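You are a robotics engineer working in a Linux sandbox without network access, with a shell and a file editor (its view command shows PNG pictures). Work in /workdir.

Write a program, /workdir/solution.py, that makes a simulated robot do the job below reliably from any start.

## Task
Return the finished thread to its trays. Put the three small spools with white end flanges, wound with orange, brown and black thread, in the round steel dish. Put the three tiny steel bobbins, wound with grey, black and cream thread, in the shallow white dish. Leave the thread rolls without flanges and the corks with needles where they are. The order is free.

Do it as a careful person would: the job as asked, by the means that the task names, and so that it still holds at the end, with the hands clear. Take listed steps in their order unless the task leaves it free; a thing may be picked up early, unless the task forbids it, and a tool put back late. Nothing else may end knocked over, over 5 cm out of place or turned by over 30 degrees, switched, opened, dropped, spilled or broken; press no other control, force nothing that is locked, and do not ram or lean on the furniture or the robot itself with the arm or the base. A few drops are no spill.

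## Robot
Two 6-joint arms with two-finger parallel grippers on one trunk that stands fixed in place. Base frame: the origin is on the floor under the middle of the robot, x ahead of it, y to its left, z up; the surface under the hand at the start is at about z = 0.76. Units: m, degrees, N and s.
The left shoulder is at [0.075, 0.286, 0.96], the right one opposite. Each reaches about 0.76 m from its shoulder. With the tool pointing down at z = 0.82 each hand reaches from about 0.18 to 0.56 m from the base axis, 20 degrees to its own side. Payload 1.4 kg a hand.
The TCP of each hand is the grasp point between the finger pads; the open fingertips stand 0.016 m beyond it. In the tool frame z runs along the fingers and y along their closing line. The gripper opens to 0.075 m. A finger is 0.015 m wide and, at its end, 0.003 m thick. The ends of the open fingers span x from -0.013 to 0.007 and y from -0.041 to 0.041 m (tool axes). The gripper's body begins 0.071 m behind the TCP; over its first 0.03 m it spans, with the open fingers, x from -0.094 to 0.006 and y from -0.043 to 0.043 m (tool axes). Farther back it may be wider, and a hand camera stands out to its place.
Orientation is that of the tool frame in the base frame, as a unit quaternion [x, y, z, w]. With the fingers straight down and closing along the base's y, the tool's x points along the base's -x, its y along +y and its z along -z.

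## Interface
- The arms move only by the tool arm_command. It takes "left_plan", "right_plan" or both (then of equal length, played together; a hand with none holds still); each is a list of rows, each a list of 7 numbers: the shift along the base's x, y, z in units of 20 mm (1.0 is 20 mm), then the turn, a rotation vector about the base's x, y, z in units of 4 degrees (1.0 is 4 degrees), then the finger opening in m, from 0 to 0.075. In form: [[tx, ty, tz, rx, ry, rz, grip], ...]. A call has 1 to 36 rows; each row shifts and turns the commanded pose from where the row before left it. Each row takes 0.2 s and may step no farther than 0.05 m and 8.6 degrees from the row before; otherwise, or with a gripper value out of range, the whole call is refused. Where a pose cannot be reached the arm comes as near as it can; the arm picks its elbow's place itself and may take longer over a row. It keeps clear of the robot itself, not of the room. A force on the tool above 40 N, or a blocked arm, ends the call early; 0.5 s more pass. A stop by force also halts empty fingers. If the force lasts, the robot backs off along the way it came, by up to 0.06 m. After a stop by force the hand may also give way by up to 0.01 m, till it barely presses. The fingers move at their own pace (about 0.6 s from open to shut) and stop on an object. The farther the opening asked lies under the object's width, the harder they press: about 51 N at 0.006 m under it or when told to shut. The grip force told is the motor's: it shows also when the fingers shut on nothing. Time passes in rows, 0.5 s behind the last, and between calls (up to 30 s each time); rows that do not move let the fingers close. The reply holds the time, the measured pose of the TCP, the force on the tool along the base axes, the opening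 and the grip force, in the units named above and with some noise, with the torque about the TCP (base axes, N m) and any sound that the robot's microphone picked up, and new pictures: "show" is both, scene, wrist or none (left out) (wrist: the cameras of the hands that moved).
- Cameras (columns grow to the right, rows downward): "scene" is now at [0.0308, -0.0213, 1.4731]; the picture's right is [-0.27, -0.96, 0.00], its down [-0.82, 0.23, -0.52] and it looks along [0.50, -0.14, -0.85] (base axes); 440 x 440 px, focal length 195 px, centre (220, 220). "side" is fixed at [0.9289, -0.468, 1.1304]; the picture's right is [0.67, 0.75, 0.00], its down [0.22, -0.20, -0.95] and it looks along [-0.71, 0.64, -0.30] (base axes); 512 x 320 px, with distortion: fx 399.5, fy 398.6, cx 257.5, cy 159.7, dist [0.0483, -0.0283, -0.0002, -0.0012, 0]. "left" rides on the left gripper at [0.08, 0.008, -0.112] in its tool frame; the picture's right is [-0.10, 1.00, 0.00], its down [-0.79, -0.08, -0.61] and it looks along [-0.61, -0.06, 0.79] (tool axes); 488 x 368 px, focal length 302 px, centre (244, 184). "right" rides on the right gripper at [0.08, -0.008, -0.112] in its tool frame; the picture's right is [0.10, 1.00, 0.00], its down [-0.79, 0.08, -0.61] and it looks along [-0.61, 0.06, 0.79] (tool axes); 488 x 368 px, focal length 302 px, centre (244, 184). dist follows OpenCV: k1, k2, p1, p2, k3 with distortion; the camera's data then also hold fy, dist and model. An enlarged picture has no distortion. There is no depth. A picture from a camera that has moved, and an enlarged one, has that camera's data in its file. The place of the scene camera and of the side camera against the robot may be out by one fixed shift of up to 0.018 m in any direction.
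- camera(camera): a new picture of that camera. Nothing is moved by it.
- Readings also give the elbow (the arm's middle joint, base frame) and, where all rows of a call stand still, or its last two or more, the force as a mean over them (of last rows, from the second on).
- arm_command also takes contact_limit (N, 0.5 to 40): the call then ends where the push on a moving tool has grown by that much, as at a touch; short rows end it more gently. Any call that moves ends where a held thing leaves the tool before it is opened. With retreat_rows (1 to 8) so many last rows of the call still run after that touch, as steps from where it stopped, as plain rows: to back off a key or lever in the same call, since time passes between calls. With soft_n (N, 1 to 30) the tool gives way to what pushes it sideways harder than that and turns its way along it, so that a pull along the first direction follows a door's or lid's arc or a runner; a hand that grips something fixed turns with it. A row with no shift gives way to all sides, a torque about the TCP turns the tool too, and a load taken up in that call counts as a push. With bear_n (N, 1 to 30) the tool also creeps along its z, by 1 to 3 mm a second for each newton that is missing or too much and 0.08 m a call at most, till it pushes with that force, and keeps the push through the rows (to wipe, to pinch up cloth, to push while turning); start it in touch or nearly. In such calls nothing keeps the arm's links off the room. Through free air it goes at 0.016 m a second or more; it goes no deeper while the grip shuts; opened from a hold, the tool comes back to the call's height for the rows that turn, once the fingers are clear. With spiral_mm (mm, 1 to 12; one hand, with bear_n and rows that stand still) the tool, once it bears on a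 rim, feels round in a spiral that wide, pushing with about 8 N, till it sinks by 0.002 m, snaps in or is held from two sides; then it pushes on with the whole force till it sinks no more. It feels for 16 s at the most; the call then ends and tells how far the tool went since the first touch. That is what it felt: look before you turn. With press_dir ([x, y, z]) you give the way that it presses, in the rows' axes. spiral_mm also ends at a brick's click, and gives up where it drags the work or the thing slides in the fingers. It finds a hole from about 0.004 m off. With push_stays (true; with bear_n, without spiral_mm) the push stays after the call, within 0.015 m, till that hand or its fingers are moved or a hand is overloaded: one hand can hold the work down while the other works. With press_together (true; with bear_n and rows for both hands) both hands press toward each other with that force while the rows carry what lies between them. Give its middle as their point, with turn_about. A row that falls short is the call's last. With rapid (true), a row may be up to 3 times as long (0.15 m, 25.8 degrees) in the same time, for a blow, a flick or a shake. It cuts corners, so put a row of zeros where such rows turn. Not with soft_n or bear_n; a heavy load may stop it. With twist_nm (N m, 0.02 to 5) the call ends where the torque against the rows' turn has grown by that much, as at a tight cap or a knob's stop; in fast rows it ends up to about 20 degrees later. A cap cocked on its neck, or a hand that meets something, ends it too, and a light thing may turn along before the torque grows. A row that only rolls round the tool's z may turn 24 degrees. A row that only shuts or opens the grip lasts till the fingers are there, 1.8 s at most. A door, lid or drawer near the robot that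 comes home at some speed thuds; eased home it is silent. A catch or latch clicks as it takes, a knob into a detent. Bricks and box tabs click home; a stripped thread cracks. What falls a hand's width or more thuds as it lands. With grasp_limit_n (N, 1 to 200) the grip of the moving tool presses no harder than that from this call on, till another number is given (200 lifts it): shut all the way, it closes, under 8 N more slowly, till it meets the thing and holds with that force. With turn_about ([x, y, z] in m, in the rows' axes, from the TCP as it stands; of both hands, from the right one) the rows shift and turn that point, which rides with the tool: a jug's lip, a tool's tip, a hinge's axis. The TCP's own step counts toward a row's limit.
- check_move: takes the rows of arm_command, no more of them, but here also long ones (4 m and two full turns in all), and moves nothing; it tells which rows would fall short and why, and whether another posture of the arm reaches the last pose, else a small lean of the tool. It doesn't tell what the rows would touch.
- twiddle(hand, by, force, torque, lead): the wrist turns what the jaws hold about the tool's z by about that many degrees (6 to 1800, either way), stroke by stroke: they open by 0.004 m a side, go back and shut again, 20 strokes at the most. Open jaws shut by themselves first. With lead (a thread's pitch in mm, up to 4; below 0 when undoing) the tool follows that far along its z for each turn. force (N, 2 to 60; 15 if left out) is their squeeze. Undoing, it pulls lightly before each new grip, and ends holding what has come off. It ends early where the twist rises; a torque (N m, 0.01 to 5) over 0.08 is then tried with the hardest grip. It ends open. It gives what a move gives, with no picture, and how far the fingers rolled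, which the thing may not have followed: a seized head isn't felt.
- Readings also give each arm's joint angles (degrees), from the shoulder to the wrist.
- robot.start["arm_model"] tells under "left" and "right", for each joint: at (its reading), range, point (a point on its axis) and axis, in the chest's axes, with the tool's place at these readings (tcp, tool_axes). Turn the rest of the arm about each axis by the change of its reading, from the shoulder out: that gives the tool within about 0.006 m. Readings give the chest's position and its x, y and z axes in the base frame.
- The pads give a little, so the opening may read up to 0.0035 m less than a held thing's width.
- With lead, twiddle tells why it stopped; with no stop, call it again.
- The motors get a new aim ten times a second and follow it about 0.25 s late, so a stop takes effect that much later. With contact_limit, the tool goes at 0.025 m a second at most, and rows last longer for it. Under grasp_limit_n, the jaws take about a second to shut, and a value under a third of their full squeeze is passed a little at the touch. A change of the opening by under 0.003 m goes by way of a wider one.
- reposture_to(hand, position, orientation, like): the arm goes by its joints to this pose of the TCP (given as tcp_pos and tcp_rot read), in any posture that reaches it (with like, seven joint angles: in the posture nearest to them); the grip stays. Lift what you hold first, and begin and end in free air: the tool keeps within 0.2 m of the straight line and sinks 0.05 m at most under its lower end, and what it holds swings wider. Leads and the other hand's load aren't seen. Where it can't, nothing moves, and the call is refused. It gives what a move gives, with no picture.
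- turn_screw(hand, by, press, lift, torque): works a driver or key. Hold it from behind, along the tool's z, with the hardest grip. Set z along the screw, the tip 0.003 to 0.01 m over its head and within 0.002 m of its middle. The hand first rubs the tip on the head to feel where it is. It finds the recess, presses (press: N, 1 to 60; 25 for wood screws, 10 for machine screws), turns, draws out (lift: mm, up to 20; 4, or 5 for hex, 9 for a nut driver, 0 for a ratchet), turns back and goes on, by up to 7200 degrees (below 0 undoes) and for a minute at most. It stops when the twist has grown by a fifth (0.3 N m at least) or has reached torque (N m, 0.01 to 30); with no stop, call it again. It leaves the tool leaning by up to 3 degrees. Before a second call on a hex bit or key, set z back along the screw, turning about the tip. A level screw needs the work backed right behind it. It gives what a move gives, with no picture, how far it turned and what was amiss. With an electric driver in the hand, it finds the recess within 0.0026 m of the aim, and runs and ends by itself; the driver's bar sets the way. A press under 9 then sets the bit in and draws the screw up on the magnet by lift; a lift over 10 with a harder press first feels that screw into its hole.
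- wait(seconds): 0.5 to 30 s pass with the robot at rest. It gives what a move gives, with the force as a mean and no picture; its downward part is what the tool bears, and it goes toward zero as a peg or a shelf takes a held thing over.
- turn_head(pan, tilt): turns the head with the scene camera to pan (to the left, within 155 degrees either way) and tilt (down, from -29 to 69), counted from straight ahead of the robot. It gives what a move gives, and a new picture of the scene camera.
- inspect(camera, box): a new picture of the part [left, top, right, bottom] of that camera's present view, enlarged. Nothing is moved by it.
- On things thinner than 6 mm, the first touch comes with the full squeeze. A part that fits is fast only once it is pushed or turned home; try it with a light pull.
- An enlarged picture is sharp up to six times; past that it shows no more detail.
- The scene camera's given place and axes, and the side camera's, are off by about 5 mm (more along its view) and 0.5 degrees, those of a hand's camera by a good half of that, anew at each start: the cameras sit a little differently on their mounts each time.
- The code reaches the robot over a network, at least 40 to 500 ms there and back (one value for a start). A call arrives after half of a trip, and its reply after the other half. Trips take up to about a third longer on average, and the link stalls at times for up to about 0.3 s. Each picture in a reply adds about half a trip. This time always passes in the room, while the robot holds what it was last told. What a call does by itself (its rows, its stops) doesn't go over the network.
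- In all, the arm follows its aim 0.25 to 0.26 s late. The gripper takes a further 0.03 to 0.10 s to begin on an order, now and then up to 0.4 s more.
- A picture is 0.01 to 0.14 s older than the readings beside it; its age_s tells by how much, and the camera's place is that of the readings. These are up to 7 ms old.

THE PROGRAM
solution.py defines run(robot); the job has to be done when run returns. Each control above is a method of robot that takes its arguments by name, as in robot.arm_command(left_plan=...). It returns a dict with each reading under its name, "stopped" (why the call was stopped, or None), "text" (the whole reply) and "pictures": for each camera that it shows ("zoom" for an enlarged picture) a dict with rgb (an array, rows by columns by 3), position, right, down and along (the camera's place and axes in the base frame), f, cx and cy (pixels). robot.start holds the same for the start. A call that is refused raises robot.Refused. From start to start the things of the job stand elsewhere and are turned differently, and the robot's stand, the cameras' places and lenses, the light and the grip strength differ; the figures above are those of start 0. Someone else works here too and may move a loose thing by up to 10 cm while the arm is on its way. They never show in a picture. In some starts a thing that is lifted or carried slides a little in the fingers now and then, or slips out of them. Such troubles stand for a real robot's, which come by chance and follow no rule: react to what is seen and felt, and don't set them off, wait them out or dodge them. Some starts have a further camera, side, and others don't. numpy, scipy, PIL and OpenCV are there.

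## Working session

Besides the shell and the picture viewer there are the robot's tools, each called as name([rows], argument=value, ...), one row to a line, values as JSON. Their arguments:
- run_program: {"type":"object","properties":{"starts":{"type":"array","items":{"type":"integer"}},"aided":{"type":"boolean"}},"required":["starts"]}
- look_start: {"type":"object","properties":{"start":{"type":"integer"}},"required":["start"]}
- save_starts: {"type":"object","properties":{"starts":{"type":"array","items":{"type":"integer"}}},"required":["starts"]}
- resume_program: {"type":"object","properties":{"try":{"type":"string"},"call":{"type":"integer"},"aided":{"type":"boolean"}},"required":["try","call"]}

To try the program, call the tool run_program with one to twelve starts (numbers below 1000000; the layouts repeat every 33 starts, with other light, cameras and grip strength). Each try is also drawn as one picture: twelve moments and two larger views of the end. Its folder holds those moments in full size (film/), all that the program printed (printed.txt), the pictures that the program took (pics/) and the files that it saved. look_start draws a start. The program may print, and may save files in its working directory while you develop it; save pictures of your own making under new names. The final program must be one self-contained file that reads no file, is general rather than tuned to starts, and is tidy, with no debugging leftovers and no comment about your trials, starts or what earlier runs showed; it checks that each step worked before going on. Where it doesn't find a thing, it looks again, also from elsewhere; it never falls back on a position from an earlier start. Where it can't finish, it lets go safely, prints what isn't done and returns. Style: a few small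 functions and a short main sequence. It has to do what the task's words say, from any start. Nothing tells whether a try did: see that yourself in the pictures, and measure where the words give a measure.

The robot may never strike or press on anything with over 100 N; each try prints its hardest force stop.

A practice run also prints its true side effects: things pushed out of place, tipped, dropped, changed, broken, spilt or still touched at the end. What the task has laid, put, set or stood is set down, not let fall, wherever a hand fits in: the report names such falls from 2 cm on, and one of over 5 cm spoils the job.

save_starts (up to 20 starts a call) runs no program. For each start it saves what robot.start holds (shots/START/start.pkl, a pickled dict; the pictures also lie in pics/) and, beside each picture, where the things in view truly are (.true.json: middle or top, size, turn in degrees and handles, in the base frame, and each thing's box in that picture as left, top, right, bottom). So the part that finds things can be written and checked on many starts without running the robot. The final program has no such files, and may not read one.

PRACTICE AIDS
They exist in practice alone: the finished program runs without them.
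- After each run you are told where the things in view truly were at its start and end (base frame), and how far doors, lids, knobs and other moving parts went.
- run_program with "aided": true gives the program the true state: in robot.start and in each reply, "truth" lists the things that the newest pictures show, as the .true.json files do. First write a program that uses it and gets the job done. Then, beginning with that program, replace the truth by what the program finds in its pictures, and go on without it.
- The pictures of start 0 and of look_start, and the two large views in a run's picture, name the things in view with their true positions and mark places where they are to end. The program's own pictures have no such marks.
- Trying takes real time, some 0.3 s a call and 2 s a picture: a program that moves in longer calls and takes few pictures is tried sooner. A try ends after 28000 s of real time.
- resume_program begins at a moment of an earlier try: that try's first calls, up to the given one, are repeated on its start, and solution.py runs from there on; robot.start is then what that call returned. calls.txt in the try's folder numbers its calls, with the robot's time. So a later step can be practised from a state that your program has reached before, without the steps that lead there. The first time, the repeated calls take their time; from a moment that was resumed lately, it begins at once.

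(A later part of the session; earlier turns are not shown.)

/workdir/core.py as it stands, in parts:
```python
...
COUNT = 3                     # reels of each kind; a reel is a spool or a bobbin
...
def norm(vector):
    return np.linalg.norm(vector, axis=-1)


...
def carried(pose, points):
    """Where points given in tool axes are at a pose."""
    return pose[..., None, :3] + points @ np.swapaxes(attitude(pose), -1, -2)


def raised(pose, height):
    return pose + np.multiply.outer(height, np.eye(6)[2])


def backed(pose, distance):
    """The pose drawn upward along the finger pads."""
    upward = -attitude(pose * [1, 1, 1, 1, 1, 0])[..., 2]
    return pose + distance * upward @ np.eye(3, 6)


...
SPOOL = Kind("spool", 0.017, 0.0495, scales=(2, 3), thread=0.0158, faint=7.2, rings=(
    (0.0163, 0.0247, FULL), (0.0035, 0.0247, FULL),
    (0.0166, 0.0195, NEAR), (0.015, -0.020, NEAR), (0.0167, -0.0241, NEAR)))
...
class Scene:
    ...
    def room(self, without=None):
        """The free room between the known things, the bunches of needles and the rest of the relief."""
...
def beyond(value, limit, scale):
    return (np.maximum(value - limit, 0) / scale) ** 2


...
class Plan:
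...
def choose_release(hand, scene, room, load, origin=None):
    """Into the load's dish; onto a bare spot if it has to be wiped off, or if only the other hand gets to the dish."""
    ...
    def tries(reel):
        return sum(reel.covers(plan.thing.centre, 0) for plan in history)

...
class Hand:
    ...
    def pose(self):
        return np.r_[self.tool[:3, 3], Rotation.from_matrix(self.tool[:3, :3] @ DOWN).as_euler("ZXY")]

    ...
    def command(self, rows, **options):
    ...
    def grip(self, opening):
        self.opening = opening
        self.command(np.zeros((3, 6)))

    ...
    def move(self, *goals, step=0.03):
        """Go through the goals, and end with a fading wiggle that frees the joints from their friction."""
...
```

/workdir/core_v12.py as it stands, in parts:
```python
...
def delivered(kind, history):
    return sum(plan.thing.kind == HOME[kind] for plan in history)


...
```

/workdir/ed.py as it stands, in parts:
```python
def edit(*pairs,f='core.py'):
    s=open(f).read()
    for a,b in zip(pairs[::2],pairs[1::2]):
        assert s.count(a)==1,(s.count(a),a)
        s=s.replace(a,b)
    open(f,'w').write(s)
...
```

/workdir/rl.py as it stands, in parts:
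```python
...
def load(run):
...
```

```bash
cd /workdir && cat ed.py && cat > e30.py <<'E'
from ed import edit
edit('''        gap, slope, off_centre = lowest[0] + lift, np.abs((tool @ load.axis)[..., 2]), norm(x[..., :2])
        landed = carried(raised(pose, 0.004 - gap), hull)
''','''        gap, axis, off_centre = lowest[0] + lift, tool @ load.axis, norm(x[..., :2])
        landed, slope = carried(raised(pose, 0.004 - gap), hull), axis[..., 2]
        ends = [norm(x[..., :2] + side * load.kind.length * axis[..., :2]) for side in (-0.67, 0.67)]
''',
'''                + beyond(off_centre, radius - load.kind.radius, 0.002) + 6 * (0.6 - off_centre / radius).clip(0))
''','''                + beyond(np.max([*ends, off_centre + load.kind.radius], axis=0), radius, 0.002))
        if scene.delivered[load.kind] < COUNT - 1:  # leave room for the next ones
            cost += 6 * (0.6 - off_centre / radius).clip(0)
''',
'''    costs = [grasp.cost + choose_release(''','''    costs = [grasp.cost + 2 * choose_release(''',
'''        self.grip(min(self.width + 0.009, 0.075))
        if self.sticky:
            self.wipe()
        self.move(raised(self.pose, 0.005), raised(backed(self.pose, 0.045), 0.016), step=0.008)
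''','''        self.grip(self.width + 0.0045)
        if self.sticky:
            self.wipe()
        self.ease_up()
        self.grip(self.width + 0.0045)
        self.move(raised(backed(self.pose, 0.045), 0.011), step=0.008)
''',
'''        self.opening = opening
        self.command(np.zeros((3, 6)))
''','''        self.opening = min(opening, 0.075)
        self.command(np.zeros((3, 6)))
''',
'''        self.opening = min(self.width + 0.025, 0.075)
''','''        self.opening = min(self.width + 0.03, 0.075)
''',
'''    def wipe(self):
''','''    def ease_up(self):
        """Pull upward till the joints' friction gives, so that the hand does not dip as it draws back."""
        height = self.pose[2]
        for _ in range(7):
            if self.pose[2] < height + 0.0015:
                self.command([(0, 0, 0.15, 0, 0, 0)])

    def wipe(self):
''')
E
python3 e30.py && diff core.py core_v19.py | grep -c '^[<>]' && python3 t96.py 044_start733793 | head -24
```

```text
def edit(*pairs,f='core.py'):
    s=open(f).read()
    for a,b in zip(pairs[::2],pairs[1::2]):
        assert s.count(a)==1,(s.count(a),a)
        s=s.replace(a,b)
    open(f,'w').write(s)
def between(a,b,new,f='core.py'):
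    s=open(f).read();assert s.count(a)==1,(s.count(a),a);i=s.index(a);j=s.index(b,i+1) if b else len(s)
    open(f,'w').write(s[:i]+new+s[j:])
28
044_start733793 144 [441. -78. 766.] dish [604. 117. 772.]
   r [ 19. -70.   0.   1.] 3.7 (strain 0.0 lee 21) -> [-24. -10.] [ 37. -63.  40.  -1.] 3.6 (strain 0.3 lee 6 slack 27)
   r [ 19. -70.  -0.   0.] 3.7 (strain 0.0 lee 21) -> [-23. -13.] [ 37. -61.  42.  -3.] 3.7 (strain 0.1 lee 6 slack 32)
   r [ 19. -68.   0.   0.] 3.7 (strain 0.0 lee 21) -> [-24. -10.] [ 36. -62.  40.  -1.] 3.6 (strain 0.3 lee 6 slack 27)
   r [ 19. 112.   0. -14.] 5.5 (strain 0.0 lee 17) -> [-25. -11.] [ 38. -63.  41.   0.] 3.6 (strain 0.2 lee 6 slack 31)
   l [ 19. -67.  -0. -21.] 7.4 (strain 0.3 lee 15) -> [-20.  16.] [ 32. -34.   7. -26.] 0.8 (strain 0.0 lee 9 slack 43)
   l [ 19. -67.   0. -20.] 7.4 (strain 0.3 lee 15) -> [-16.  20.] [ 32. -41.   6. -26.] 0.9 (strain 0.0 lee 9 slack 43)
044_start733793 184 [ 501. -100.  770.] dish [604. 116. 772.]
   r [ 25. -75.   1.  -3.] 3.8 (strain 0.0 lee 11) -> [-26. -12.] [ 35. -56.  41.  -4.] 2.4 (strain 0.1 lee 8 slack 33)
   r [ 25. -75.   1.  -3.] 3.8 (strain 0.0 lee 11) -> [-26. -13.] [ 35. -58.  41.  -6.] 2.4 (strain 0.1 lee 8 slack 33)
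   r [ 25. -74.   2.  -3.] 3.9 (strain 0.0 lee 11) -> [-25. -10.] [ 35. -65.  41.   3.] 2.4 (strain 0.1 lee 8 slack 33)
   r [ 25. 105.  -3.  -0.] 4.0 (strain 0.1 lee 11) -> [-19. -20.] [ 34. 134. -42. -13.] 2.5 (strain 0.1 lee 8 slack 33)
   l [ 25. -72.   4. -31.] 6.9 (strain 1.6 lee 11) -> [-21.  -9.] [  40. -130.   15.    3.] 0.5 (strain 0.0 lee 14 slack 44)
   l [ 28.  15. -21. -16.] 8.7 (strain 0.4 lee 20) -> [12.  6.] [  40. -119.   24.   -3.] 0.4 (strain 0.0 lee 12 slack 45)
044_start733793 227 [ 537. -103.  770.] dish [604. 116. 772.]
   r [ 25. -86.   3.  14.] 0.8 (strain 0.0 lee 21) -> [0. 6.] [ 34. 120. -47. -16.] 3.5 (strain 0.5 lee 8 slack 22)
   r [ 25. -86.   2.  15.] 0.8 (strain 0.0 lee 21) -> [-6. 12.] [ 35. -70.  47.  -1.] 3.4 (strain 0.3 lee 7 slack 25)
   r [ 25.  91.  -2. -28.] 1.7 (strain 0.1 lee 21) -> [-2.  6.] [ 34. 120. -46. -19.] 3.4 (strain 0.5 lee 8 slack 23)
   r [ 25.   4. -10. -22.] 7.9 (strain 0.1 lee 13) -> [-4. 13.] [ 36. -68.  48.  -1.] 3.1 (strain 0.4 lee 5 slack 24)
   l [ 28. -83.  13. -33.] 8.8 (strain 2.4 lee 19) -> [-18.  15.] [  41. -127.   15.    5.] 0.5 (strain 0.0 lee 12 slack 49)
   l [ 26.   6. -16. -32.] 11.1 (strain 2.2 lee 19) -> [-17.  16.] [ 41.  46. -17. -18.] 0.8 (strain 0.0 lee 9 slack 47)
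```

```bash
cd /workdir && grep -h "RELEASE" runs/0{20,21,33,34,42,44}_*/dev.txt | awk '{print $4, $NF}' | sort -k2 -n | tail -8 && cat > e31.py <<'E'
from ed import edit
edit('''DETOUR = 10  ''','''DETOUR = 6   ''',
'''    """The next reel to fetch, if any: the least tried one, spools first and from near to far.
''','''    """The next reel to fetch, if any: the first in order of the least tried ones.
''',
'''tries(reel), reel.kind != SPOOL, reel.centre[0]))''','''tries(reel), order(reel)))''',
'''def choose_reel(scene, history):
''','''def order(reel):
    """Spools from near to far; then the bobbins, the flat and the far ones while their dish has the most room."""
    if reel.kind == SPOOL:
        return 0, reel.centre[0]
    return 1, abs(reel.axis[2]) < 0.5, -reel.centre[0]


def choose_reel(scene, history):
''')
E
python3 e31.py && cp core.py core_v20.py && cat core.py harness.py > solution.py && python3 - <<'E'
import random,os
used={int(d.split('start')[1]) for d in os.listdir('runs') if 'start' in d}
random.seed(77)
def pick(l):
    while True:
        s=random.randrange(30000)*33+l
        if s not in used: used.add(s);return s
for ls in ([5,11,16,21,22,27,31,12,1,8],[31,22,5,15,20,24,2,3,4,6],[7,9,10,13,14,17,18,19,11,27],[0,23,25,26,28,29,30,32,16,21]):
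    print([pick(l) for l in ls])
E
```

```text
white 3.9
white 4.0
steel 4.1
white 4.1
white 4.3
white 4.5
white 5.7
white 7.0
[864110, 273284, 352423, 213366, 260062, 208851, 889480, 124422, 316075, 514973]
[603304, 661078, 257141, 157293, 601115, 681969, 714881, 541335, 2611, 920343]
[302716, 30666, 903385, 537583, 186728, 856895, 879534, 206797, 548570, 903699]
[420156, 197759, 358471, 347648, 126847, 94277, 595812, 842093, 281539, 577422]
```

run_program(starts=[864110,273284,352423,213366,260062,208851,889480,124422,316075,453055])

```text
start 864110: the program ran to its end; ended at 719 s after 299 calls; force stops 0; side effects: none; picture: runs/051_start864110/film.png
truly, at the start (base frame, m): thread spool middle [0.382, -0.003, 0.777], turned -96.0 degrees; bobbin dish middle [0.455, 0.13, 0.781], turned -90.0 degrees; thread spool middle [0.526, 0.002, 0.777], turned -94.0 degrees; thread spool middle [0.461, -0.003, 0.777], turned -96.0 degrees; bobbin middle [0.527, -0.106, 0.77], turned -86.0 degrees; button dish middle [0.59, 0.11, 0.772], turned -90.0 degrees; bobbin middle [0.491, -0.104, 0.77], turned -75.0 degrees; bobbin middle [0.432, -0.082, 0.766], turned -139.0 degrees; sewing needle middle [0.346, -0.111, 0.787], turned 56.0 degrees; sewing needle middle [0.341, -0.102, 0.785], turned 57.0 degrees; sewing needle middle [0.344, -0.116, 0.781], turned 56.0 degrees; sewing needle middle [0.339, -0.121, 0.779], turned 57.0 degrees; printed needle cork middle [0.295, -0.111, 0.775], turned 64.0 degrees; sewing needle middle [0.345, -0.108, 0.78], turned 56.0 degrees; sewing needle middle [0.339, -0.112, 0.774], turned 57.0 degrees; sewing needle middle [0.344, -0.098, 0.777], turned 57.0 degrees
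truly, at the end (base frame, m): thread spool middle [0.435, 0.119, 0.791], turned 39.0 degrees; bobbin dish middle [0.455, 0.13, 0.781], turned -90.0 degrees; thread spool middle [0.492, 0.112, 0.791], turned -17.0 degrees; thread spool middle [0.467, 0.162, 0.791], turned -57.0 degrees; bobbin middle [0.589, 0.092, 0.774], turned -112.0 degrees; button dish middle [0.59, 0.11, 0.772], turned -90.0 degrees; bobbin middle [0.592, 0.126, 0.778], turned -128.0 degrees; bobbin middle [0.567, 0.111, 0.774], turned -86.0 degrees; zip pull middle [0.323, -0.341, 0.765], turned to -0.0 degrees (shut 0.0, open 165.0); zip slider middle [0.312, -0.341, 0.762], slid to -0.0 (shut 0.0, open 0.312); zip tape middle [0.309, -0.342, 0.762], turned to 0.0 degrees (shut 0.0, open 100.0); zip tape middle [0.369, -0.344, 0.761], turned to 0.0 degrees (shut 0.0, open 100.0); bag lining middle [0.384, 0.416, 0.775], its own corners [[0.277, 0.535, 0.774], [0.282, 0.303, 0.774], [0.475, 0.302, 0.776], [0.47, 0.535, 0.776]], 100% lying open; zip tape middle [0.354, -0.311, 0.763], turned to -0.0 degrees (shut 0.0, open 100.0); felt-covered pressing board middle [0.38, 0.42, 0.767], turned -90.0 degrees; zip tape middle [0.286, -0.309, 0.764], turned to 0.0 degrees (shut 0.0, open 100.0)
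truly, parts that move: zip pull turns from 0 (shut) to 165 (open) degrees: -0 at the start, -0 to -0 on the way, -0 at the end; zip slider slides from 0 (shut) to 312 (open) mm: -0 at the start, -0 to -0 on the way, -0 at the end; zip tape turns from 0 (shut) to 100 (open) degrees: 0 at the start, 0 to 0 on the way, 0 at the end; zip tape turns from 0 (shut) to 100 (open) degrees: 0 at the start, 0 to 0 on the way, 0 at the end; zip tape turns from 0 (shut) to 100 (open) degrees: -0 at the start, -0 to -0 on the way, -0 at the end; zip tape turns from 0 (shut) to 100 (open) degrees: 0 at the start, 0 to 0 on the way, 0 at the end; zip tape turns from 0 (shut) to 100 (open) degrees: 0 at the start, -0.5 to 0 on the way, -0.2 at the end; zip tape turns from 0 (shut) to 100 (open) degrees: 0 at the start, 0 to 0 on the way, 0 at the end
Done: all spools and bobbins are in their dishes

start 273284: the program ran to its end; ended at 630 s after 294 calls; force stops 0; side effects: none; picture: runs/051_start273284/film.png
truly, at the start (base frame, m): thread spool middle [0.382, -0.003, 0.777], turned -96.0 degrees; bobbin dish middle [0.455, 0.13, 0.781], turned -90.0 degrees; thread spool middle [0.526, 0.002, 0.777], turned -94.0 degrees; thread spool middle [0.461, -0.003, 0.777], turned -96.0 degrees; bobbin middle [0.527, -0.106, 0.77], turned -86.0 degrees; button dish middle [0.59, 0.11, 0.772], turned -90.0 degrees; bobbin middle [0.491, -0.104, 0.77], turned -75.0 degrees; bobbin middle [0.451, -0.064, 0.766], turned -164.0 degrees; sewing needle middle [0.346, -0.111, 0.787], turned 56.0 degrees; sewing needle middle [0.341, -0.102, 0.785], turned 57.0 degrees; sewing needle middle [0.344, -0.116, 0.781], turned 56.0 degrees; sewing needle middle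 [0.339, -0.121, 0.779], turned 57.0 degrees; sewing needle middle [0.345, -0.108, 0.78], turned 56.0 degrees; printed needle cork middle [0.295, -0.111, 0.775], turned 64.0 degrees; sewing needle middle [0.339, -0.112, 0.774], turned 57.0 degrees; sewing needle middle [0.344, -0.098, 0.777], turned 57.0 degrees
truly, at the end (base frame, m): thread spool middle [0.436, 0.096, 0.791], turned -122.0 degrees; bobbin dish middle [0.455, 0.13, 0.781], turned -90.0 degrees; thread spool middle [0.482, 0.131, 0.791], turned -51.0 degrees; thread spool middle [0.428, 0.154, 0.791], turned 164.0 degrees; bobbin middle [0.587, 0.096, 0.779], turned 130.0 degrees; button dish middle [0.589, 0.11, 0.772], turned -92.0 degrees; bobbin middle [0.605, 0.122, 0.778], turned -121.0 degrees; bobbin middle [0.572, 0.119, 0.774], turned -163.0 degrees; zip pull middle [0.323, -0.341, 0.765], turned to -0.0 degrees (shut 0.0, open 165.0); bag lining middle [0.384, 0.416, 0.775], its own corners [[0.277, 0.535, 0.774], [0.282, 0.303, 0.774], [0.475, 0.302, 0.776], [0.47, 0.535, 0.776]], 100% lying open; zip slider middle [0.312, -0.341, 0.762], slid to -0.0 (shut 0.0, open 0.312); zip tape middle [0.309, -0.342, 0.762], turned to 0.0 degrees (shut 0.0, open 100.0); felt-covered pressing board middle [0.38, 0.42, 0.767], turned -90.0 degrees; zip tape middle [0.369, -0.344, 0.761], turned to 0.0 degrees (shut 0.0, open 100.0); zip tape middle [0.354, -0.311, 0.763], turned to -0.0 degrees (shut 0.0, open 100.0); zip tape middle [0.286, -0.309, 0.764], turned to 0.0 degrees (shut 0.0, open 100.0)
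truly, parts that move: zip pull turns from 0 (shut) to 165 (open) degrees: -0 at the start, -0 to -0 on the way, -0 at the end; zip slider slides from 0 (shut) to 312 (open) mm: -0 at the start, -0 to -0 on the way, -0 at the end; zip tape turns from 0 (shut) to 100 (open) degrees: 0 at the start, 0 to 0 on the way, 0 at the end; zip tape turns from 0 (shut) to 100 (open) degrees: 0 at the start, 0 to 0 on the way, 0 at the end; zip tape turns from 0 (shut) to 100 (open) degrees: -0 at the start, -0 to -0 on the way, -0 at the end; zip tape turns from 0 (shut) to 100 (open) degrees: 0 at the start, 0 to 0 on the way, 0 at the end; zip tape turns from 0 (shut) to 100 (open) degrees: -0 at the start, -0 to -0 on the way, -0 at the end; zip tape turns from 0 (shut) to 100 (open) degrees: 0 at the start, 0 to 0 on the way, 0 at the end
Done: all spools and bobbins are in their dishes

start 352423: the program ran to its end; ended at 687 s after 299 calls; force stops 0; side effects: none; picture: runs/051_start352423/film.png
truly, at the start (base frame, m): thread spool middle [0.382, -0.003, 0.777], turned -96.0 degrees; bobbin dish middle [0.455, 0.13, 0.781], turned -90.0 degrees; thread spool middle [0.526, 0.002, 0.777], turned -94.0 degrees; thread spool middle [0.461, -0.003, 0.777], turned -96.0 degrees; bobbin middle [0.527, -0.106, 0.77], turned -86.0 degrees; button dish middle [0.59, 0.11, 0.772], turned -90.0 degrees; bobbin middle [0.491, -0.104, 0.77], turned -75.0 degrees; bobbin middle [0.446, -0.107, 0.766], turned 154.0 degrees; sewing needle middle [0.346, -0.111, 0.787], turned 56.0 degrees; sewing needle middle [0.341, -0.102, 0.785], turned 57.0 degrees; sewing needle middle [0.344, -0.116, 0.781], turned 56.0 degrees; sewing needle middle [0.345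, -0.108, 0.78], turned 56.0 degrees; sewing needle middle [0.339, -0.121, 0.779], turned 57.0 degrees; printed needle cork middle [0.295, -0.111, 0.775], turned 64.0 degrees; sewing needle middle [0.344, -0.098, 0.777], turned 57.0 degrees; sewing needle middle [0.339, -0.112, 0.774], turned 57.0 degrees
truly, at the end (base frame, m): thread spool middle [0.426, 0.16, 0.791], turned -37.0 degrees; bobbin dish middle [0.455, 0.13, 0.781], turned -90.0 degrees; thread spool middle [0.453, 0.099, 0.791], turned -154.0 degrees; thread spool middle [0.486, 0.146, 0.791], turned -120.0 degrees; bobbin middle [0.591, 0.09, 0.779], turned 129.0 degrees; button dish middle [0.59, 0.11, 0.772], turned -90.0 degrees; bobbin middle [0.596, 0.122, 0.778], turned 88.0 degrees; bobbin middle [0.574, 0.115, 0.774], turned 164.0 degrees; zip pull middle [0.323, -0.341, 0.765], turned to -0.0 degrees (shut 0.0, open 165.0); zip slider middle [0.312, -0.341, 0.762], slid to -0.0 (shut 0.0, open 0.312); zip tape middle [0.309, -0.342, 0.762], turned to 0.0 degrees (shut 0.0, open 100.0); zip tape middle [0.369, -0.344, 0.761], turned to 0.0 degrees (shut 0.0, open 100.0); zip tape middle [0.354, -0.311, 0.763], turned to -0.0 degrees (shut 0.0, open 100.0); zip tape middle [0.286, -0.309, 0.764], turned to 0.0 degrees (shut 0.0, open 100.0); bag lining middle [0.384, 0.416, 0.775], its own corners [[0.277, 0.535, 0.774], [0.282, 0.303, 0.774], [0.475, 0.302, 0.776], [0.47, 0.535, 0.776]], 100% lying open; zip tape middle [0.351, -0.289, 0.762], turned to 0.0 degrees (shut 0.0, open 100.0)
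truly, parts that move: zip pull turns from 0 (shut) to 165 (open) degrees: -0 at the start, -0 to -0 on the way, -0 at the end; zip slider slides from 0 (shut) to 312 (open) mm: -0 at the start, -0 to -0 on the way, -0 at the end; zip tape turns from 0 (shut) to 100 (open) degrees: 0 at the start, 0 to 0 on the way, 0 at the end; zip tape turns from 0 (shut) to 100 (open) degrees: 0 at the start, 0 to 0 on the way, 0 at the end; zip tape turns from 0 (shut) to 100 (open) degrees: -0 at the start, -0 to -0 on the way, -0 at the end; zip tape turns from 0 (shut) to 100 (open) degrees: 0 at the start, 0 to 0 on the way, 0 at the end; zip tape turns from 0 (shut) to 100 (open) degrees: 0 at the start, 0 to 2.2 on the way, 2.2 at the end; zip tape turns from 0 (shut) to 100 (open) degrees: 0 at the start, 0 to 0 on the way, 0 at the end
Done: all spools and bobbins are in their dishes

start 213366: the program ran to its end; ended at 627 s after 295 calls; force stops 0; side effects: none; picture: runs/051_start213366/film.png
truly, at the start (base frame, m): thread spool middle [0.382, -0.003, 0.777], turned -96.0 degrees; bobbin dish middle [0.455, 0.13, 0.781], turned -90.0 degrees; thread spool middle [0.526, 0.002, 0.777], turned -94.0 degrees; thread spool middle [0.461, -0.003, 0.777], turned -96.0 degrees; bobbin middle [0.527, -0.106, 0.77], turned -86.0 degrees; button dish middle [0.59, 0.11, 0.772], turned -90.0 degrees; bobbin middle [0.491, -0.104, 0.77], turned -75.0 degrees; bobbin middle [0.423, -0.101, 0.766], turned 13.0 degrees; sewing needle middle [0.346, -0.111, 0.787], turned 56.0 degrees; sewing needle middle [0.341, -0.102, 0.785], turned 57.0 degrees; sewing needle middle [0.344, -0.116, 0.781], turned 56.0 degrees; sewing needle middle [0.339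, -0.121, 0.779], turned 57.0 degrees; sewing needle middle [0.345, -0.108, 0.78], turned 56.0 degrees; printed needle cork middle [0.295, -0.111, 0.775], turned 64.0 degrees; sewing needle middle [0.339, -0.112, 0.774], turned 57.0 degrees; sewing needle middle [0.344, -0.098, 0.777], turned 57.0 degrees
truly, at the end (base frame, m): thread spool middle [0.441, 0.17, 0.791], turned 108.0 degrees; bobbin dish middle [0.455, 0.13, 0.781], turned -90.0 degrees; thread spool middle [0.485, 0.125, 0.791], turned 153.0 degrees; thread spool middle [0.423, 0.116, 0.791], turned -126.0 degrees; bobbin middle [0.573, 0.107, 0.774], turned 68.0 degrees; button dish middle [0.591, 0.11, 0.772], turned -89.0 degrees; bobbin middle [0.61, 0.101, 0.778], turned -132.0 degrees; bobbin middle [0.587, 0.126, 0.774], turned 34.0 degrees; zip pull middle [0.323, -0.341, 0.765], turned to -0.0 degrees (shut 0.0, open 165.0); zip slider middle [0.312, -0.341, 0.762], slid to -0.0 (shut 0.0, open 0.312); zip tape middle [0.309, -0.342, 0.762], turned to 0.0 degrees (shut 0.0, open 100.0); zip tape middle [0.369, -0.344, 0.761], turned to 0.0 degrees (shut 0.0, open 100.0); bag lining middle [0.384, 0.416, 0.775], its own corners [[0.277, 0.535, 0.774], [0.282, 0.303, 0.774], [0.475, 0.302, 0.776], [0.47, 0.535, 0.776]], 100% lying open; zip tape middle [0.354, -0.311, 0.763], turned to -0.0 degrees (shut 0.0, open 100.0); zip tape middle [0.286, -0.309, 0.764], turned to 0.0 degrees (shut 0.0, open 100.0); felt-covered pressing board middle [0.38, 0.42, 0.767], turned -90.0 degrees
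truly, parts that move: zip pull turns from 0 (shut) to 165 (open) degrees: -0 at the start, -0 to -0 on the way, -0 at the end; zip slider slides from 0 (shut) to 312 (open) mm: -0 at the start, -0 to -0 on the way, -0 at the end; zip tape turns from 0 (shut) to 100 (open) degrees: 0 at the start, 0 to 0 on the way, 0 at the end; zip tape turns from 0 (shut) to 100 (open) degrees: 0 at the start, 0 to 0 on the way, 0 at the end; zip tape turns from 0 (shut) to 100 (open) degrees: -0 at the start, -0 to -0 on the way, -0 at the end; zip tape turns from 0 (shut) to 100 (open) degrees: 0 at the start, 0 to 0 on the way, 0 at the end; zip tape turns from 0 (shut) to 100 (open) degrees: 0 at the start, 0 to 0 on the way, 0 at the end; zip tape turns from 0 (shut) to 100 (open) degrees: -0 at the start, -0 to -0 on the way, -0 at the end
Done: all spools and bobbins are in their dishes

start 260062: the program ran to its end; ended at 742 s after 301 calls; force stops 0; side effects: none; picture: runs/051_start260062/film.png
truly, at the start (base frame, m): thread spool middle [0.382, -0.003, 0.777], turned -96.0 degrees; bobbin dish middle [0.455, 0.13, 0.781], turned -90.0 degrees; thread spool middle [0.526, 0.002, 0.777], turned -94.0 degrees; thread spool middle [0.461, -0.003, 0.777], turned -96.0 degrees; bobbin middle [0.527, -0.106, 0.77], turned -86.0 degrees; button dish middle [0.59, 0.11, 0.772], turned -90.0 degrees; bobbin middle [0.491, -0.104, 0.77], turned -75.0 degrees; bobbin middle [0.423, -0.087, 0.766], turned -14.0 degrees; sewing needle middle [0.346, -0.111, 0.787], turned 56.0 degrees; sewing needle middle [0.341, -0.102, 0.785], turned 57.0 degrees; sewing needle middle [0.344, -0.116, 0.781], turned 56.0 degrees; sewing needle middle [0.339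, -0.121, 0.779], turned 57.0 degrees; printed needle cork middle [0.295, -0.111, 0.775], turned 64.0 degrees; sewing needle middle [0.345, -0.108, 0.78], turned 56.0 degrees; sewing needle middle [0.339, -0.112, 0.774], turned 57.0 degrees; sewing needle middle [0.344, -0.098, 0.777], turned 57.0 degrees
truly, at the end (base frame, m): thread spool middle [0.427, 0.105, 0.791], turned 43.0 degrees; bobbin dish middle [0.455, 0.13, 0.781], turned -90.0 degrees; thread spool middle [0.455, 0.168, 0.791], turned 113.0 degrees; thread spool middle [0.483, 0.112, 0.791], turned 112.0 degrees; bobbin middle [0.611, 0.104, 0.779], turned 142.0 degrees; button dish middle [0.59, 0.11, 0.772], turned -90.0 degrees; bobbin middle [0.592, 0.087, 0.779], turned -130.0 degrees; bobbin middle [0.573, 0.117, 0.774], turned 58.0 degrees; zip pull middle [0.323, -0.341, 0.765], turned to -0.0 degrees (shut 0.0, open 165.0); zip slider middle [0.312, -0.341, 0.762], slid to -0.0 (shut 0.0, open 0.312); zip tape middle [0.309, -0.342, 0.762], turned to 0.0 degrees (shut 0.0, open 100.0); zip tape middle [0.369, -0.344, 0.761], turned to 0.0 degrees (shut 0.0, open 100.0); bag lining middle [0.384, 0.416, 0.775], its own corners [[0.277, 0.535, 0.774], [0.282, 0.303, 0.774], [0.475, 0.302, 0.776], [0.47, 0.535, 0.776]], 100% lying open; zip tape middle [0.354, -0.311, 0.763], turned to -0.0 degrees (shut 0.0, open 100.0); zip tape middle [0.286, -0.309, 0.764], turned to 0.0 degrees (shut 0.0, open 100.0); felt-covered pressing board middle [0.38, 0.42, 0.767], turned -90.0 degrees
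truly, parts that move: zip pull turns from 0 (shut) to 165 (open) degrees: -0 at the start, -0 to -0 on the way, -0 at the end; zip slider slides from 0 (shut) to 312 (open) mm: -0 at the start, -0 to -0 on the way, -0 at the end; zip tape turns from 0 (shut) to 100 (open) degrees: 0 at the start, 0 to 0 on the way, 0 at the end; zip tape turns from 0 (shut) to 100 (open) degrees: 0 at the start, 0 to 0 on the way, 0 at the end; zip tape turns from 0 (shut) to 100 (open) degrees: -0 at the start, -0 to -0 on the way, -0 at the end; zip tape turns from 0 (shut) to 100 (open) degrees: 0 at the start, 0 to 0 on the way, 0 at the end; zip tape turns from 0 (shut) to 100 (open) degrees: 0 at the start, -0.5 to 0 on the way, -0.2 at the end; zip tape turns from 0 (shut) to 100 (open) degrees: 0 at the start, 0 to 0 on the way, 0 at the end
Done: all spools and bobbins are in their dishes

start 208851: the program ran to its end; ended at 696 s after 291 calls; force stops 0; side effects: none; picture: runs/051_start208851/film.png
truly, at the start (base frame, m): thread spool middle [0.382, -0.003, 0.777], turned -96.0 degrees; bobbin dish middle [0.455, 0.13, 0.781], turned -90.0 degrees; thread spool middle [0.526, 0.002, 0.777], turned -94.0 degrees; thread spool middle [0.461, -0.003, 0.777], turned -96.0 degrees; bobbin middle [0.527, -0.106, 0.77], turned -86.0 degrees; button dish middle [0.59, 0.11, 0.772], turned -90.0 degrees; bobbin middle [0.491, -0.104, 0.77], turned -75.0 degrees; bobbin middle [0.451, -0.062, 0.766], turned -109.0 degrees; printed needle cork middle [0.295, -0.111, 0.775], turned 64.0 degrees; linen thread roll middle [0.303, -0.062, 0.777], turned -102.0 degrees; sewing needle middle [0.342, -0.102, 0.785], turned 57.0 degrees; sewing needle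 middle [0.346, -0.111, 0.787], turned 56.0 degrees; sewing needle middle [0.344, -0.116, 0.781], turned 56.0 degrees; sewing needle middle [0.339, -0.121, 0.779], turned 57.0 degrees; sewing needle middle [0.345, -0.108, 0.78], turned 56.0 degrees; sewing needle middle [0.344, -0.098, 0.777], turned 57.0 degrees
truly, at the end (base frame, m): thread spool middle [0.433, 0.098, 0.791], turned 59.0 degrees; bobbin dish middle [0.455, 0.13, 0.781], turned -90.0 degrees; thread spool middle [0.478, 0.141, 0.791], turned -61.0 degrees; thread spool middle [0.425, 0.152, 0.791], turned -63.0 degrees; bobbin middle [0.591, 0.109, 0.774], turned 24.0 degrees; button dish middle [0.59, 0.11, 0.772], turned -90.0 degrees; bobbin middle [0.592, 0.127, 0.778], turned 2.0 degrees; bobbin middle [0.572, 0.122, 0.774], turned -88.0 degrees; zip pull middle [0.323, -0.341, 0.765], turned to -0.0 degrees (shut 0.0, open 165.0); zip slider middle [0.312, -0.341, 0.762], slid to -0.0 (shut 0.0, open 0.312); zip tape middle [0.309, -0.341, 0.762], turned to 0.0 degrees (shut 0.0, open 100.0); zip tape middle [0.369, -0.344, 0.761], turned to 0.0 degrees (shut 0.0, open 100.0); zip tape middle [0.354, -0.311, 0.763], turned to -0.0 degrees (shut 0.0, open 100.0); bag lining middle [0.384, 0.416, 0.775], its own corners [[0.277, 0.535, 0.774], [0.282, 0.303, 0.774], [0.475, 0.302, 0.776], [0.47, 0.535, 0.776]], 100% lying open; zip tape middle [0.286, -0.309, 0.764], turned to 0.0 degrees (shut 0.0, open 100.0); felt-covered pressing board middle [0.38, 0.42, 0.767], turned -90.0 degrees
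truly, parts that move: zip pull turns from 0 (shut) to 165 (open) degrees: -0 at the start, -0 to -0 on the way, -0 at the end; zip slider slides from 0 (shut) to 312 (open) mm: -0 at the start, -0 to -0 on the way, -0 at the end; zip tape turns from 0 (shut) to 100 (open) degrees: 0 at the start, 0 to 0 on the way, 0 at the end; zip tape turns from 0 (shut) to 100 (open) degrees: 0 at the start, 0 to 0 on the way, 0 at the end; zip tape turns from 0 (shut) to 100 (open) degrees: -0 at the start, -0 to -0 on the way, -0 at the end; zip tape turns from 0 (shut) to 100 (open) degrees: 0 at the start, 0 to 0 on the way, 0 at the end; zip tape turns from 0 (shut) to 100 (open) degrees: 0 at the start, 0 to 0 on the way, 0 at the end; zip tape turns from 0 (shut) to 100 (open) degrees: 0 at the start, 0 to 0 on the way, 0 at the end
Done: all spools and bobbins are in their dishes

start 889480: the program ran to its end; ended at 648 s after 296 calls; force stops 0; side effects: none; picture: runs/051_start889480/film.png
truly, at the start (base frame, m): thread spool middle [0.382, -0.003, 0.777], turned -96.0 degrees; bobbin dish middle [0.455, 0.13, 0.781], turned -90.0 degrees; thread spool middle [0.526, 0.002, 0.777], turned -94.0 degrees; thread spool middle [0.461, -0.003, 0.777], turned -96.0 degrees; bobbin middle [0.527, -0.106, 0.77], turned -86.0 degrees; button dish middle [0.59, 0.11, 0.772], turned -90.0 degrees; bobbin middle [0.491, -0.104, 0.77], turned -75.0 degrees; bobbin middle [0.413, -0.099, 0.766], turned -136.0 degrees; sewing needle middle [0.346, -0.111, 0.787], turned 56.0 degrees; sewing needle middle [0.341, -0.102, 0.785], turned 57.0 degrees; sewing needle middle [0.344, -0.116, 0.781], turned 56.0 degrees; sewing needle middle [0.339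, -0.121, 0.779], turned 57.0 degrees; printed needle cork middle [0.295, -0.111, 0.775], turned 64.0 degrees; sewing needle middle [0.345, -0.108, 0.78], turned 56.0 degrees; sewing needle middle [0.339, -0.112, 0.774], turned 57.0 degrees; sewing needle middle [0.344, -0.098, 0.777], turned 57.0 degrees
truly, at the end (base frame, m): thread spool middle [0.429, 0.105, 0.791], turned 47.0 degrees; bobbin dish middle [0.455, 0.13, 0.781], turned -90.0 degrees; thread spool middle [0.451, 0.163, 0.791], turned 81.0 degrees; thread spool middle [0.477, 0.113, 0.791], turned -7.0 degrees; bobbin middle [0.6, 0.099, 0.774], turned 44.0 degrees; button dish middle [0.59, 0.11, 0.772], turned -90.0 degrees; bobbin middle [0.59, 0.129, 0.778], turned -131.0 degrees; bobbin middle [0.568, 0.11, 0.774], turned -147.0 degrees; zip pull middle [0.323, -0.341, 0.765], turned to -0.0 degrees (shut 0.0, open 165.0); zip slider middle [0.312, -0.341, 0.762], slid to -0.0 (shut 0.0, open 0.312); zip tape middle [0.309, -0.342, 0.762], turned to 0.0 degrees (shut 0.0, open 100.0); zip tape middle [0.369, -0.344, 0.761], turned to 0.0 degrees (shut 0.0, open 100.0); zip tape middle [0.354, -0.311, 0.763], turned to -0.0 degrees (shut 0.0, open 100.0); zip tape middle [0.286, -0.309, 0.764], turned to 0.0 degrees (shut 0.0, open 100.0); zip tape middle [0.351, -0.289, 0.762], turned to 0.0 degrees (shut 0.0, open 100.0); bag lining middle [0.384, 0.416, 0.775], its own corners [[0.277, 0.535, 0.774], [0.282, 0.303, 0.774], [0.475, 0.302, 0.776], [0.47, 0.535, 0.776]], 100% lying open
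truly, parts that move: zip pull turns from 0 (shut) to 165 (open) degrees: -0 at the start, -0 to -0 on the way, -0 at the end; zip slider slides from 0 (shut) to 312 (open) mm: -0 at the start, -0 to -0 on the way, -0 at the end; zip tape turns from 0 (shut) to 100 (open) degrees: 0 at the start, 0 to 0 on the way, 0 at the end; zip tape turns from 0 (shut) to 100 (open) degrees: 0 at the start, 0 to 0 on the way, 0 at the end; zip tape turns from 0 (shut) to 100 (open) degrees: -0 at the start, -0 to -0 on the way, -0 at the end; zip tape turns from 0 (shut) to 100 (open) degrees: 0 at the start, 0 to 0 on the way, 0 at the end; zip tape turns from 0 (shut) to 100 (open) degrees: 0 at the start, -0.5 to 0.8 on the way, 0.8 at the end; zip tape turns from 0 (shut) to 100 (open) degrees: 0 at the start, 0 to 0 on the way, 0 at the end
Done: all spools and bobbins are in their dishes

start 124422: the program ran to its end; ended at 650 s after 290 calls; force stops 0; side effects: none; picture: runs/051_start124422/film.png
truly, at the start (base frame, m): thread spool middle [0.382, -0.053, 0.777], turned -96.0 degrees; bobbin dish middle [0.455, 0.08, 0.781], turned -90.0 degrees; thread spool middle [0.526, -0.048, 0.777], turned -94.0 degrees; thread spool middle [0.461, -0.053, 0.777], turned -96.0 degrees; bobbin middle [0.527, -0.156, 0.77], turned -86.0 degrees; button dish middle [0.59, 0.06, 0.772], turned -90.0 degrees; bobbin middle [0.491, -0.154, 0.77], turned -75.0 degrees; bobbin middle [0.404, -0.155, 0.766], turned 98.0 degrees; sewing needle middle [0.346, -0.161, 0.787], turned 56.0 degrees; sewing needle middle [0.344, -0.166, 0.781], turned 56.0 degrees; sewing needle middle [0.341, -0.152, 0.785], turned 57.0 degrees; sewing needle middle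 [0.339, -0.171, 0.779], turned 57.0 degrees; sewing needle middle [0.345, -0.158, 0.78], turned 56.0 degrees; sewing needle middle [0.339, -0.162, 0.774], turned 57.0 degrees; sewing needle middle [0.344, -0.148, 0.777], turned 57.0 degrees; printed needle cork middle [0.295, -0.161, 0.775], turned 64.0 degrees
truly, at the end (base frame, m): thread spool middle [0.426, 0.053, 0.791], turned -130.0 degrees; bobbin dish middle [0.455, 0.08, 0.781], turned -90.0 degrees; thread spool middle [0.478, 0.071, 0.791], turned -77.0 degrees; thread spool middle [0.428, 0.105, 0.791], turned -80.0 degrees; bobbin middle [0.604, 0.081, 0.774], turned 87.0 degrees; button dish middle [0.59, 0.06, 0.772], turned -90.0 degrees; bobbin middle [0.596, 0.061, 0.774], turned 121.0 degrees; bobbin middle [0.596, 0.04, 0.774], turned 18.0 degrees; bag lining middle [0.384, 0.366, 0.775], its own corners [[0.277, 0.485, 0.774], [0.282, 0.253, 0.774], [0.475, 0.252, 0.776], [0.47, 0.485, 0.776]], 100% lying open; felt-covered pressing board middle [0.38, 0.37, 0.767], turned -90.0 degrees; zip tape middle [0.354, -0.361, 0.763], turned to -0.0 degrees (shut 0.0, open 100.0); zip tape middle [0.351, -0.339, 0.762], turned to 0.0 degrees (shut 0.0, open 100.0); zip pull middle [0.323, -0.391, 0.765], turned to -0.0 degrees (shut 0.0, open 165.0); zip tape middle [0.34, -0.323, 0.761], turned to 0.1 degrees (shut 0.0, open 100.0); zip slider middle [0.312, -0.391, 0.762], slid to -0.0 (shut 0.0, open 0.312); zip tape middle [0.286, -0.359, 0.764], turned to 0.0 degrees (shut 0.0, open 100.0)
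truly, parts that move: zip pull turns from 0 (shut) to 165 (open) degrees: -0 at the start, -0 to -0 on the way, -0 at the end; zip tape turns from 0 (shut) to 100 (open) degrees: -0 at the start, -0 to -0 on the way, -0 at the end; zip tape turns from 0 (shut) to 100 (open) degrees: 0 at the start, 0 to 0 on the way, 0 at the end; zip tape turns from 0 (shut) to 100 (open) degrees: 0 at the start, 0 to 0 on the way, 0 at the end; zip tape turns from 0 (shut) to 100 (open) degrees: 0 at the start, 0 to 0 on the way, 0 at the end; zip tape turns from 0 (shut) to 100 (open) degrees: 0 at the start, 0 to 0 on the way, 0 at the end; zip slider slides from 0 (shut) to 312 (open) mm: -0 at the start, -0 to -0 on the way, -0 at the end; zip tape turns from 0 (shut) to 100 (open) degrees: -0 at the start, -0 to -0 on the way, -0 at the end
Done: all spools and bobbins are in their dishes

start 316075: the program ran to its end; ended at 815 s after 362 calls; force stops 0; side effects: none; picture: runs/051_start316075/film.png
truly, at the start (base frame, m): thread spool middle [0.332, 0.047, 0.777], turned -96.0 degrees; bobbin dish middle [0.405, 0.18, 0.781], turned -90.0 degrees; thread spool middle [0.476, 0.052, 0.777], turned -94.0 degrees; thread spool middle [0.411, 0.047, 0.777], turned -96.0 degrees; bobbin middle [0.477, -0.056, 0.77], turned -86.0 degrees; button dish middle [0.54, 0.16, 0.772], turned -90.0 degrees; bobbin middle [0.441, -0.054, 0.77], turned -75.0 degrees; bobbin middle [0.393, -0.028, 0.766], turned -71.0 degrees; sewing needle middle [0.296, -0.061, 0.787], turned 56.0 degrees; sewing needle middle [0.292, -0.052, 0.785], turned 57.0 degrees; sewing needle middle [0.294, -0.066, 0.781], turned 56.0 degrees; sewing needle middle [0.289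, -0.071, 0.779], turned 57.0 degrees; sewing needle middle [0.295, -0.058, 0.78], turned 56.0 degrees; printed needle cork middle [0.245, -0.061, 0.775], turned 64.0 degrees; sewing needle middle [0.294, -0.048, 0.777], turned 57.0 degrees; sewing needle middle [0.289, -0.062, 0.774], turned 57.0 degrees
truly, at the end (base frame, m): thread spool middle [0.38, 0.209, 0.791], turned -54.0 degrees; bobbin dish middle [0.405, 0.18, 0.781], turned -90.0 degrees; thread spool middle [0.431, 0.176, 0.791], turned -151.0 degrees; thread spool middle [0.385, 0.151, 0.791], turned 30.0 degrees; bobbin middle [0.532, 0.176, 0.779], turned -118.0 degrees; button dish middle [0.54, 0.16, 0.772], turned -90.0 degrees; bobbin middle [0.56, 0.169, 0.779], turned -14.0 degrees; bobbin middle [0.53, 0.142, 0.774], turned -131.0 degrees; zip tape middle [0.319, -0.294, 0.761], turned to 0.0 degrees (shut 0.0, open 100.0); zip tape middle [0.379, -0.302, 0.762], turned to -0.0 degrees (shut 0.0, open 100.0); zip pull middle [0.273, -0.291, 0.765], turned to -0.0 degrees (shut 0.0, open 165.0); zip tape middle [0.259, -0.292, 0.762], turned to 0.0 degrees (shut 0.0, open 100.0); zip tape middle [0.304, -0.261, 0.763], turned to -0.0 degrees (shut 0.0, open 100.0); fine metal zip middle [0.367, -0.261, 0.764], turned -90.0 degrees; bag lining middle [0.334, 0.466, 0.775], its own corners [[0.227, 0.585, 0.774], [0.232, 0.353, 0.774], [0.425, 0.352, 0.776], [0.42, 0.585, 0.776]], 100% lying open; stiff leather panel middle [0.26, -0.465, 0.761], turned -87.0 degrees
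truly, parts that move: zip tape turns from 0 (shut) to 100 (open) degrees: 0 at the start, 0 to 0 on the way, 0 at the end; zip tape turns from 0 (shut) to 100 (open) degrees: -0 at the start, -0 to -0 on the way, -0 at the end; zip pull turns from 0 (shut) to 165 (open) degrees: -0 at the start, -0 to -0 on the way, -0 at the end; zip slider slides from 0 (shut) to 312 (open) mm: -0 at the start, -0 to -0 on the way, -0 at the end; zip tape turns from 0 (shut) to 100 (open) degrees: 0 at the start, 0 to 0 on the way, 0 at the end; zip tape turns from 0 (shut) to 100 (open) degrees: -0 at the start, -0 to -0 on the way, -0 at the end; zip tape turns from 0 (shut) to 100 (open) degrees: 0 at the start, -0.5 to 0 on the way, -0.5 at the end; zip tape turns from 0 (shut) to 100 (open) degrees: 0.8 at the start, 0.8 to 0.8 on the way, 0.8 at the end
Looking again: the bobbin is not where it was
Looking again: the fingers are empty
Done: all spools and bobbins are in their dishes

start 453055: the program ran to its end; ended at 975 s after 464 calls; force stops 0; side effects: none; picture: runs/051_start453055/film.png
truly, at the start (base frame, m): thread spool middle [0.382, -0.003, 0.777], turned -96.0 degrees; bobbin dish middle [0.455, 0.13, 0.781], turned -90.0 degrees; thread spool middle [0.526, 0.002, 0.777], turned -94.0 degrees; thread spool middle [0.461, -0.003, 0.777], turned -96.0 degrees; bobbin middle [0.527, -0.106, 0.77], turned -86.0 degrees; button dish middle [0.59, 0.11, 0.772], turned -90.0 degrees; bobbin middle [0.491, -0.104, 0.77], turned -75.0 degrees; bobbin middle [0.413, -0.099, 0.766], turned -136.0 degrees; linen thread roll middle [0.304, -0.005, 0.779], turned -92.0 degrees; printed needle cork middle [0.295, -0.111, 0.775], turned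 64.0 degrees; linen thread roll middle [0.302, -0.062, 0.777], turned -102.0 degrees; sewing needle middle [0.341, -0.102, 0.785], turned 57.0 degrees; sewing needle middle [0.346, -0.111, 0.787], turned 56.0 degrees; sewing needle middle [0.344, -0.116, 0.781], turned 56.0 degrees; sewing needle middle [0.339, -0.121, 0.779], turned 57.0 degrees; sewing needle middle [0.345, -0.108, 0.78], turned 56.0 degrees
truly, at the end (base frame, m): thread spool middle [0.421, 0.117, 0.791], turned 18.0 degrees; bobbin dish middle [0.455, 0.13, 0.781], turned -90.0 degrees; thread spool middle [0.459, 0.165, 0.791], turned 176.0 degrees; thread spool middle [0.485, 0.12, 0.791], turned 108.0 degrees; bobbin middle [0.572, 0.128, 0.779], turned 103.0 degrees; button dish middle [0.59, 0.11, 0.772], turned -90.0 degrees; bobbin middle [0.59, 0.124, 0.778], turned -127.0 degrees; bobbin middle [0.415, -0.102, 0.766], turned -137.0 degrees; zip pull middle [0.323, -0.341, 0.765], turned to -0.0 degrees (shut 0.0, open 165.0); zip slider middle [0.312, -0.341, 0.762], slid to -0.0 (shut 0.0, open 0.312); zip tape middle [0.309, -0.342, 0.762], turned to 0.0 degrees (shut 0.0, open 100.0); zip tape middle [0.369, -0.344, 0.761], turned to 0.0 degrees (shut 0.0, open 100.0); zip tape middle [0.354, -0.311, 0.763], turned to -0.0 degrees (shut 0.0, open 100.0); zip tape middle [0.286, -0.309, 0.764], turned to 0.0 degrees (shut 0.0, open 100.0); bag lining middle [0.384, 0.416, 0.775], its own corners [[0.277, 0.535, 0.774], [0.282, 0.303, 0.774], [0.475, 0.302, 0.776], [0.47, 0.535, 0.776]], 100% lying open; zip tape middle [0.351, -0.289, 0.762], turned to 0.0 degrees (shut 0.0, open 100.0)
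truly, parts that move: zip pull turns from 0 (shut) to 165 (open) degrees: -0 at the start, -0 to -0 on the way, -0 at the end; zip slider slides from 0 (shut) to 312 (open) mm: -0 at the start, -0 to -0 on the way, -0 at the end; zip tape turns from 0 (shut) to 100 (open) degrees: 0 at the start, 0 to 0 on the way, 0 at the end; zip tape turns from 0 (shut) to 100 (open) degrees: 0 at the start, 0 to 0 on the way, 0 at the end; zip tape turns from 0 (shut) to 100 (open) degrees: -0 at the start, -0 to -0 on the way, -0 at the end; zip tape turns from 0 (shut) to 100 (open) degrees: 0 at the start, 0 to 0 on the way, 0 at the end; zip tape turns from 0 (shut) to 100 (open) degrees: 0 at the start, 0 to 0 on the way, 0 at the end; zip tape turns from 0 (shut) to 100 (open) degrees: -0 at the start, -0 to -0 on the way, -0 at the end
Looking again: the fingers are empty
Looking again: the fingers are empty
Looking again: the fingers are empty
Looking again: the fingers are empty
Looking again: the fingers are empty
Not seen to be done: 2 of 3 bobbins in the white dish, 1 outside it
```

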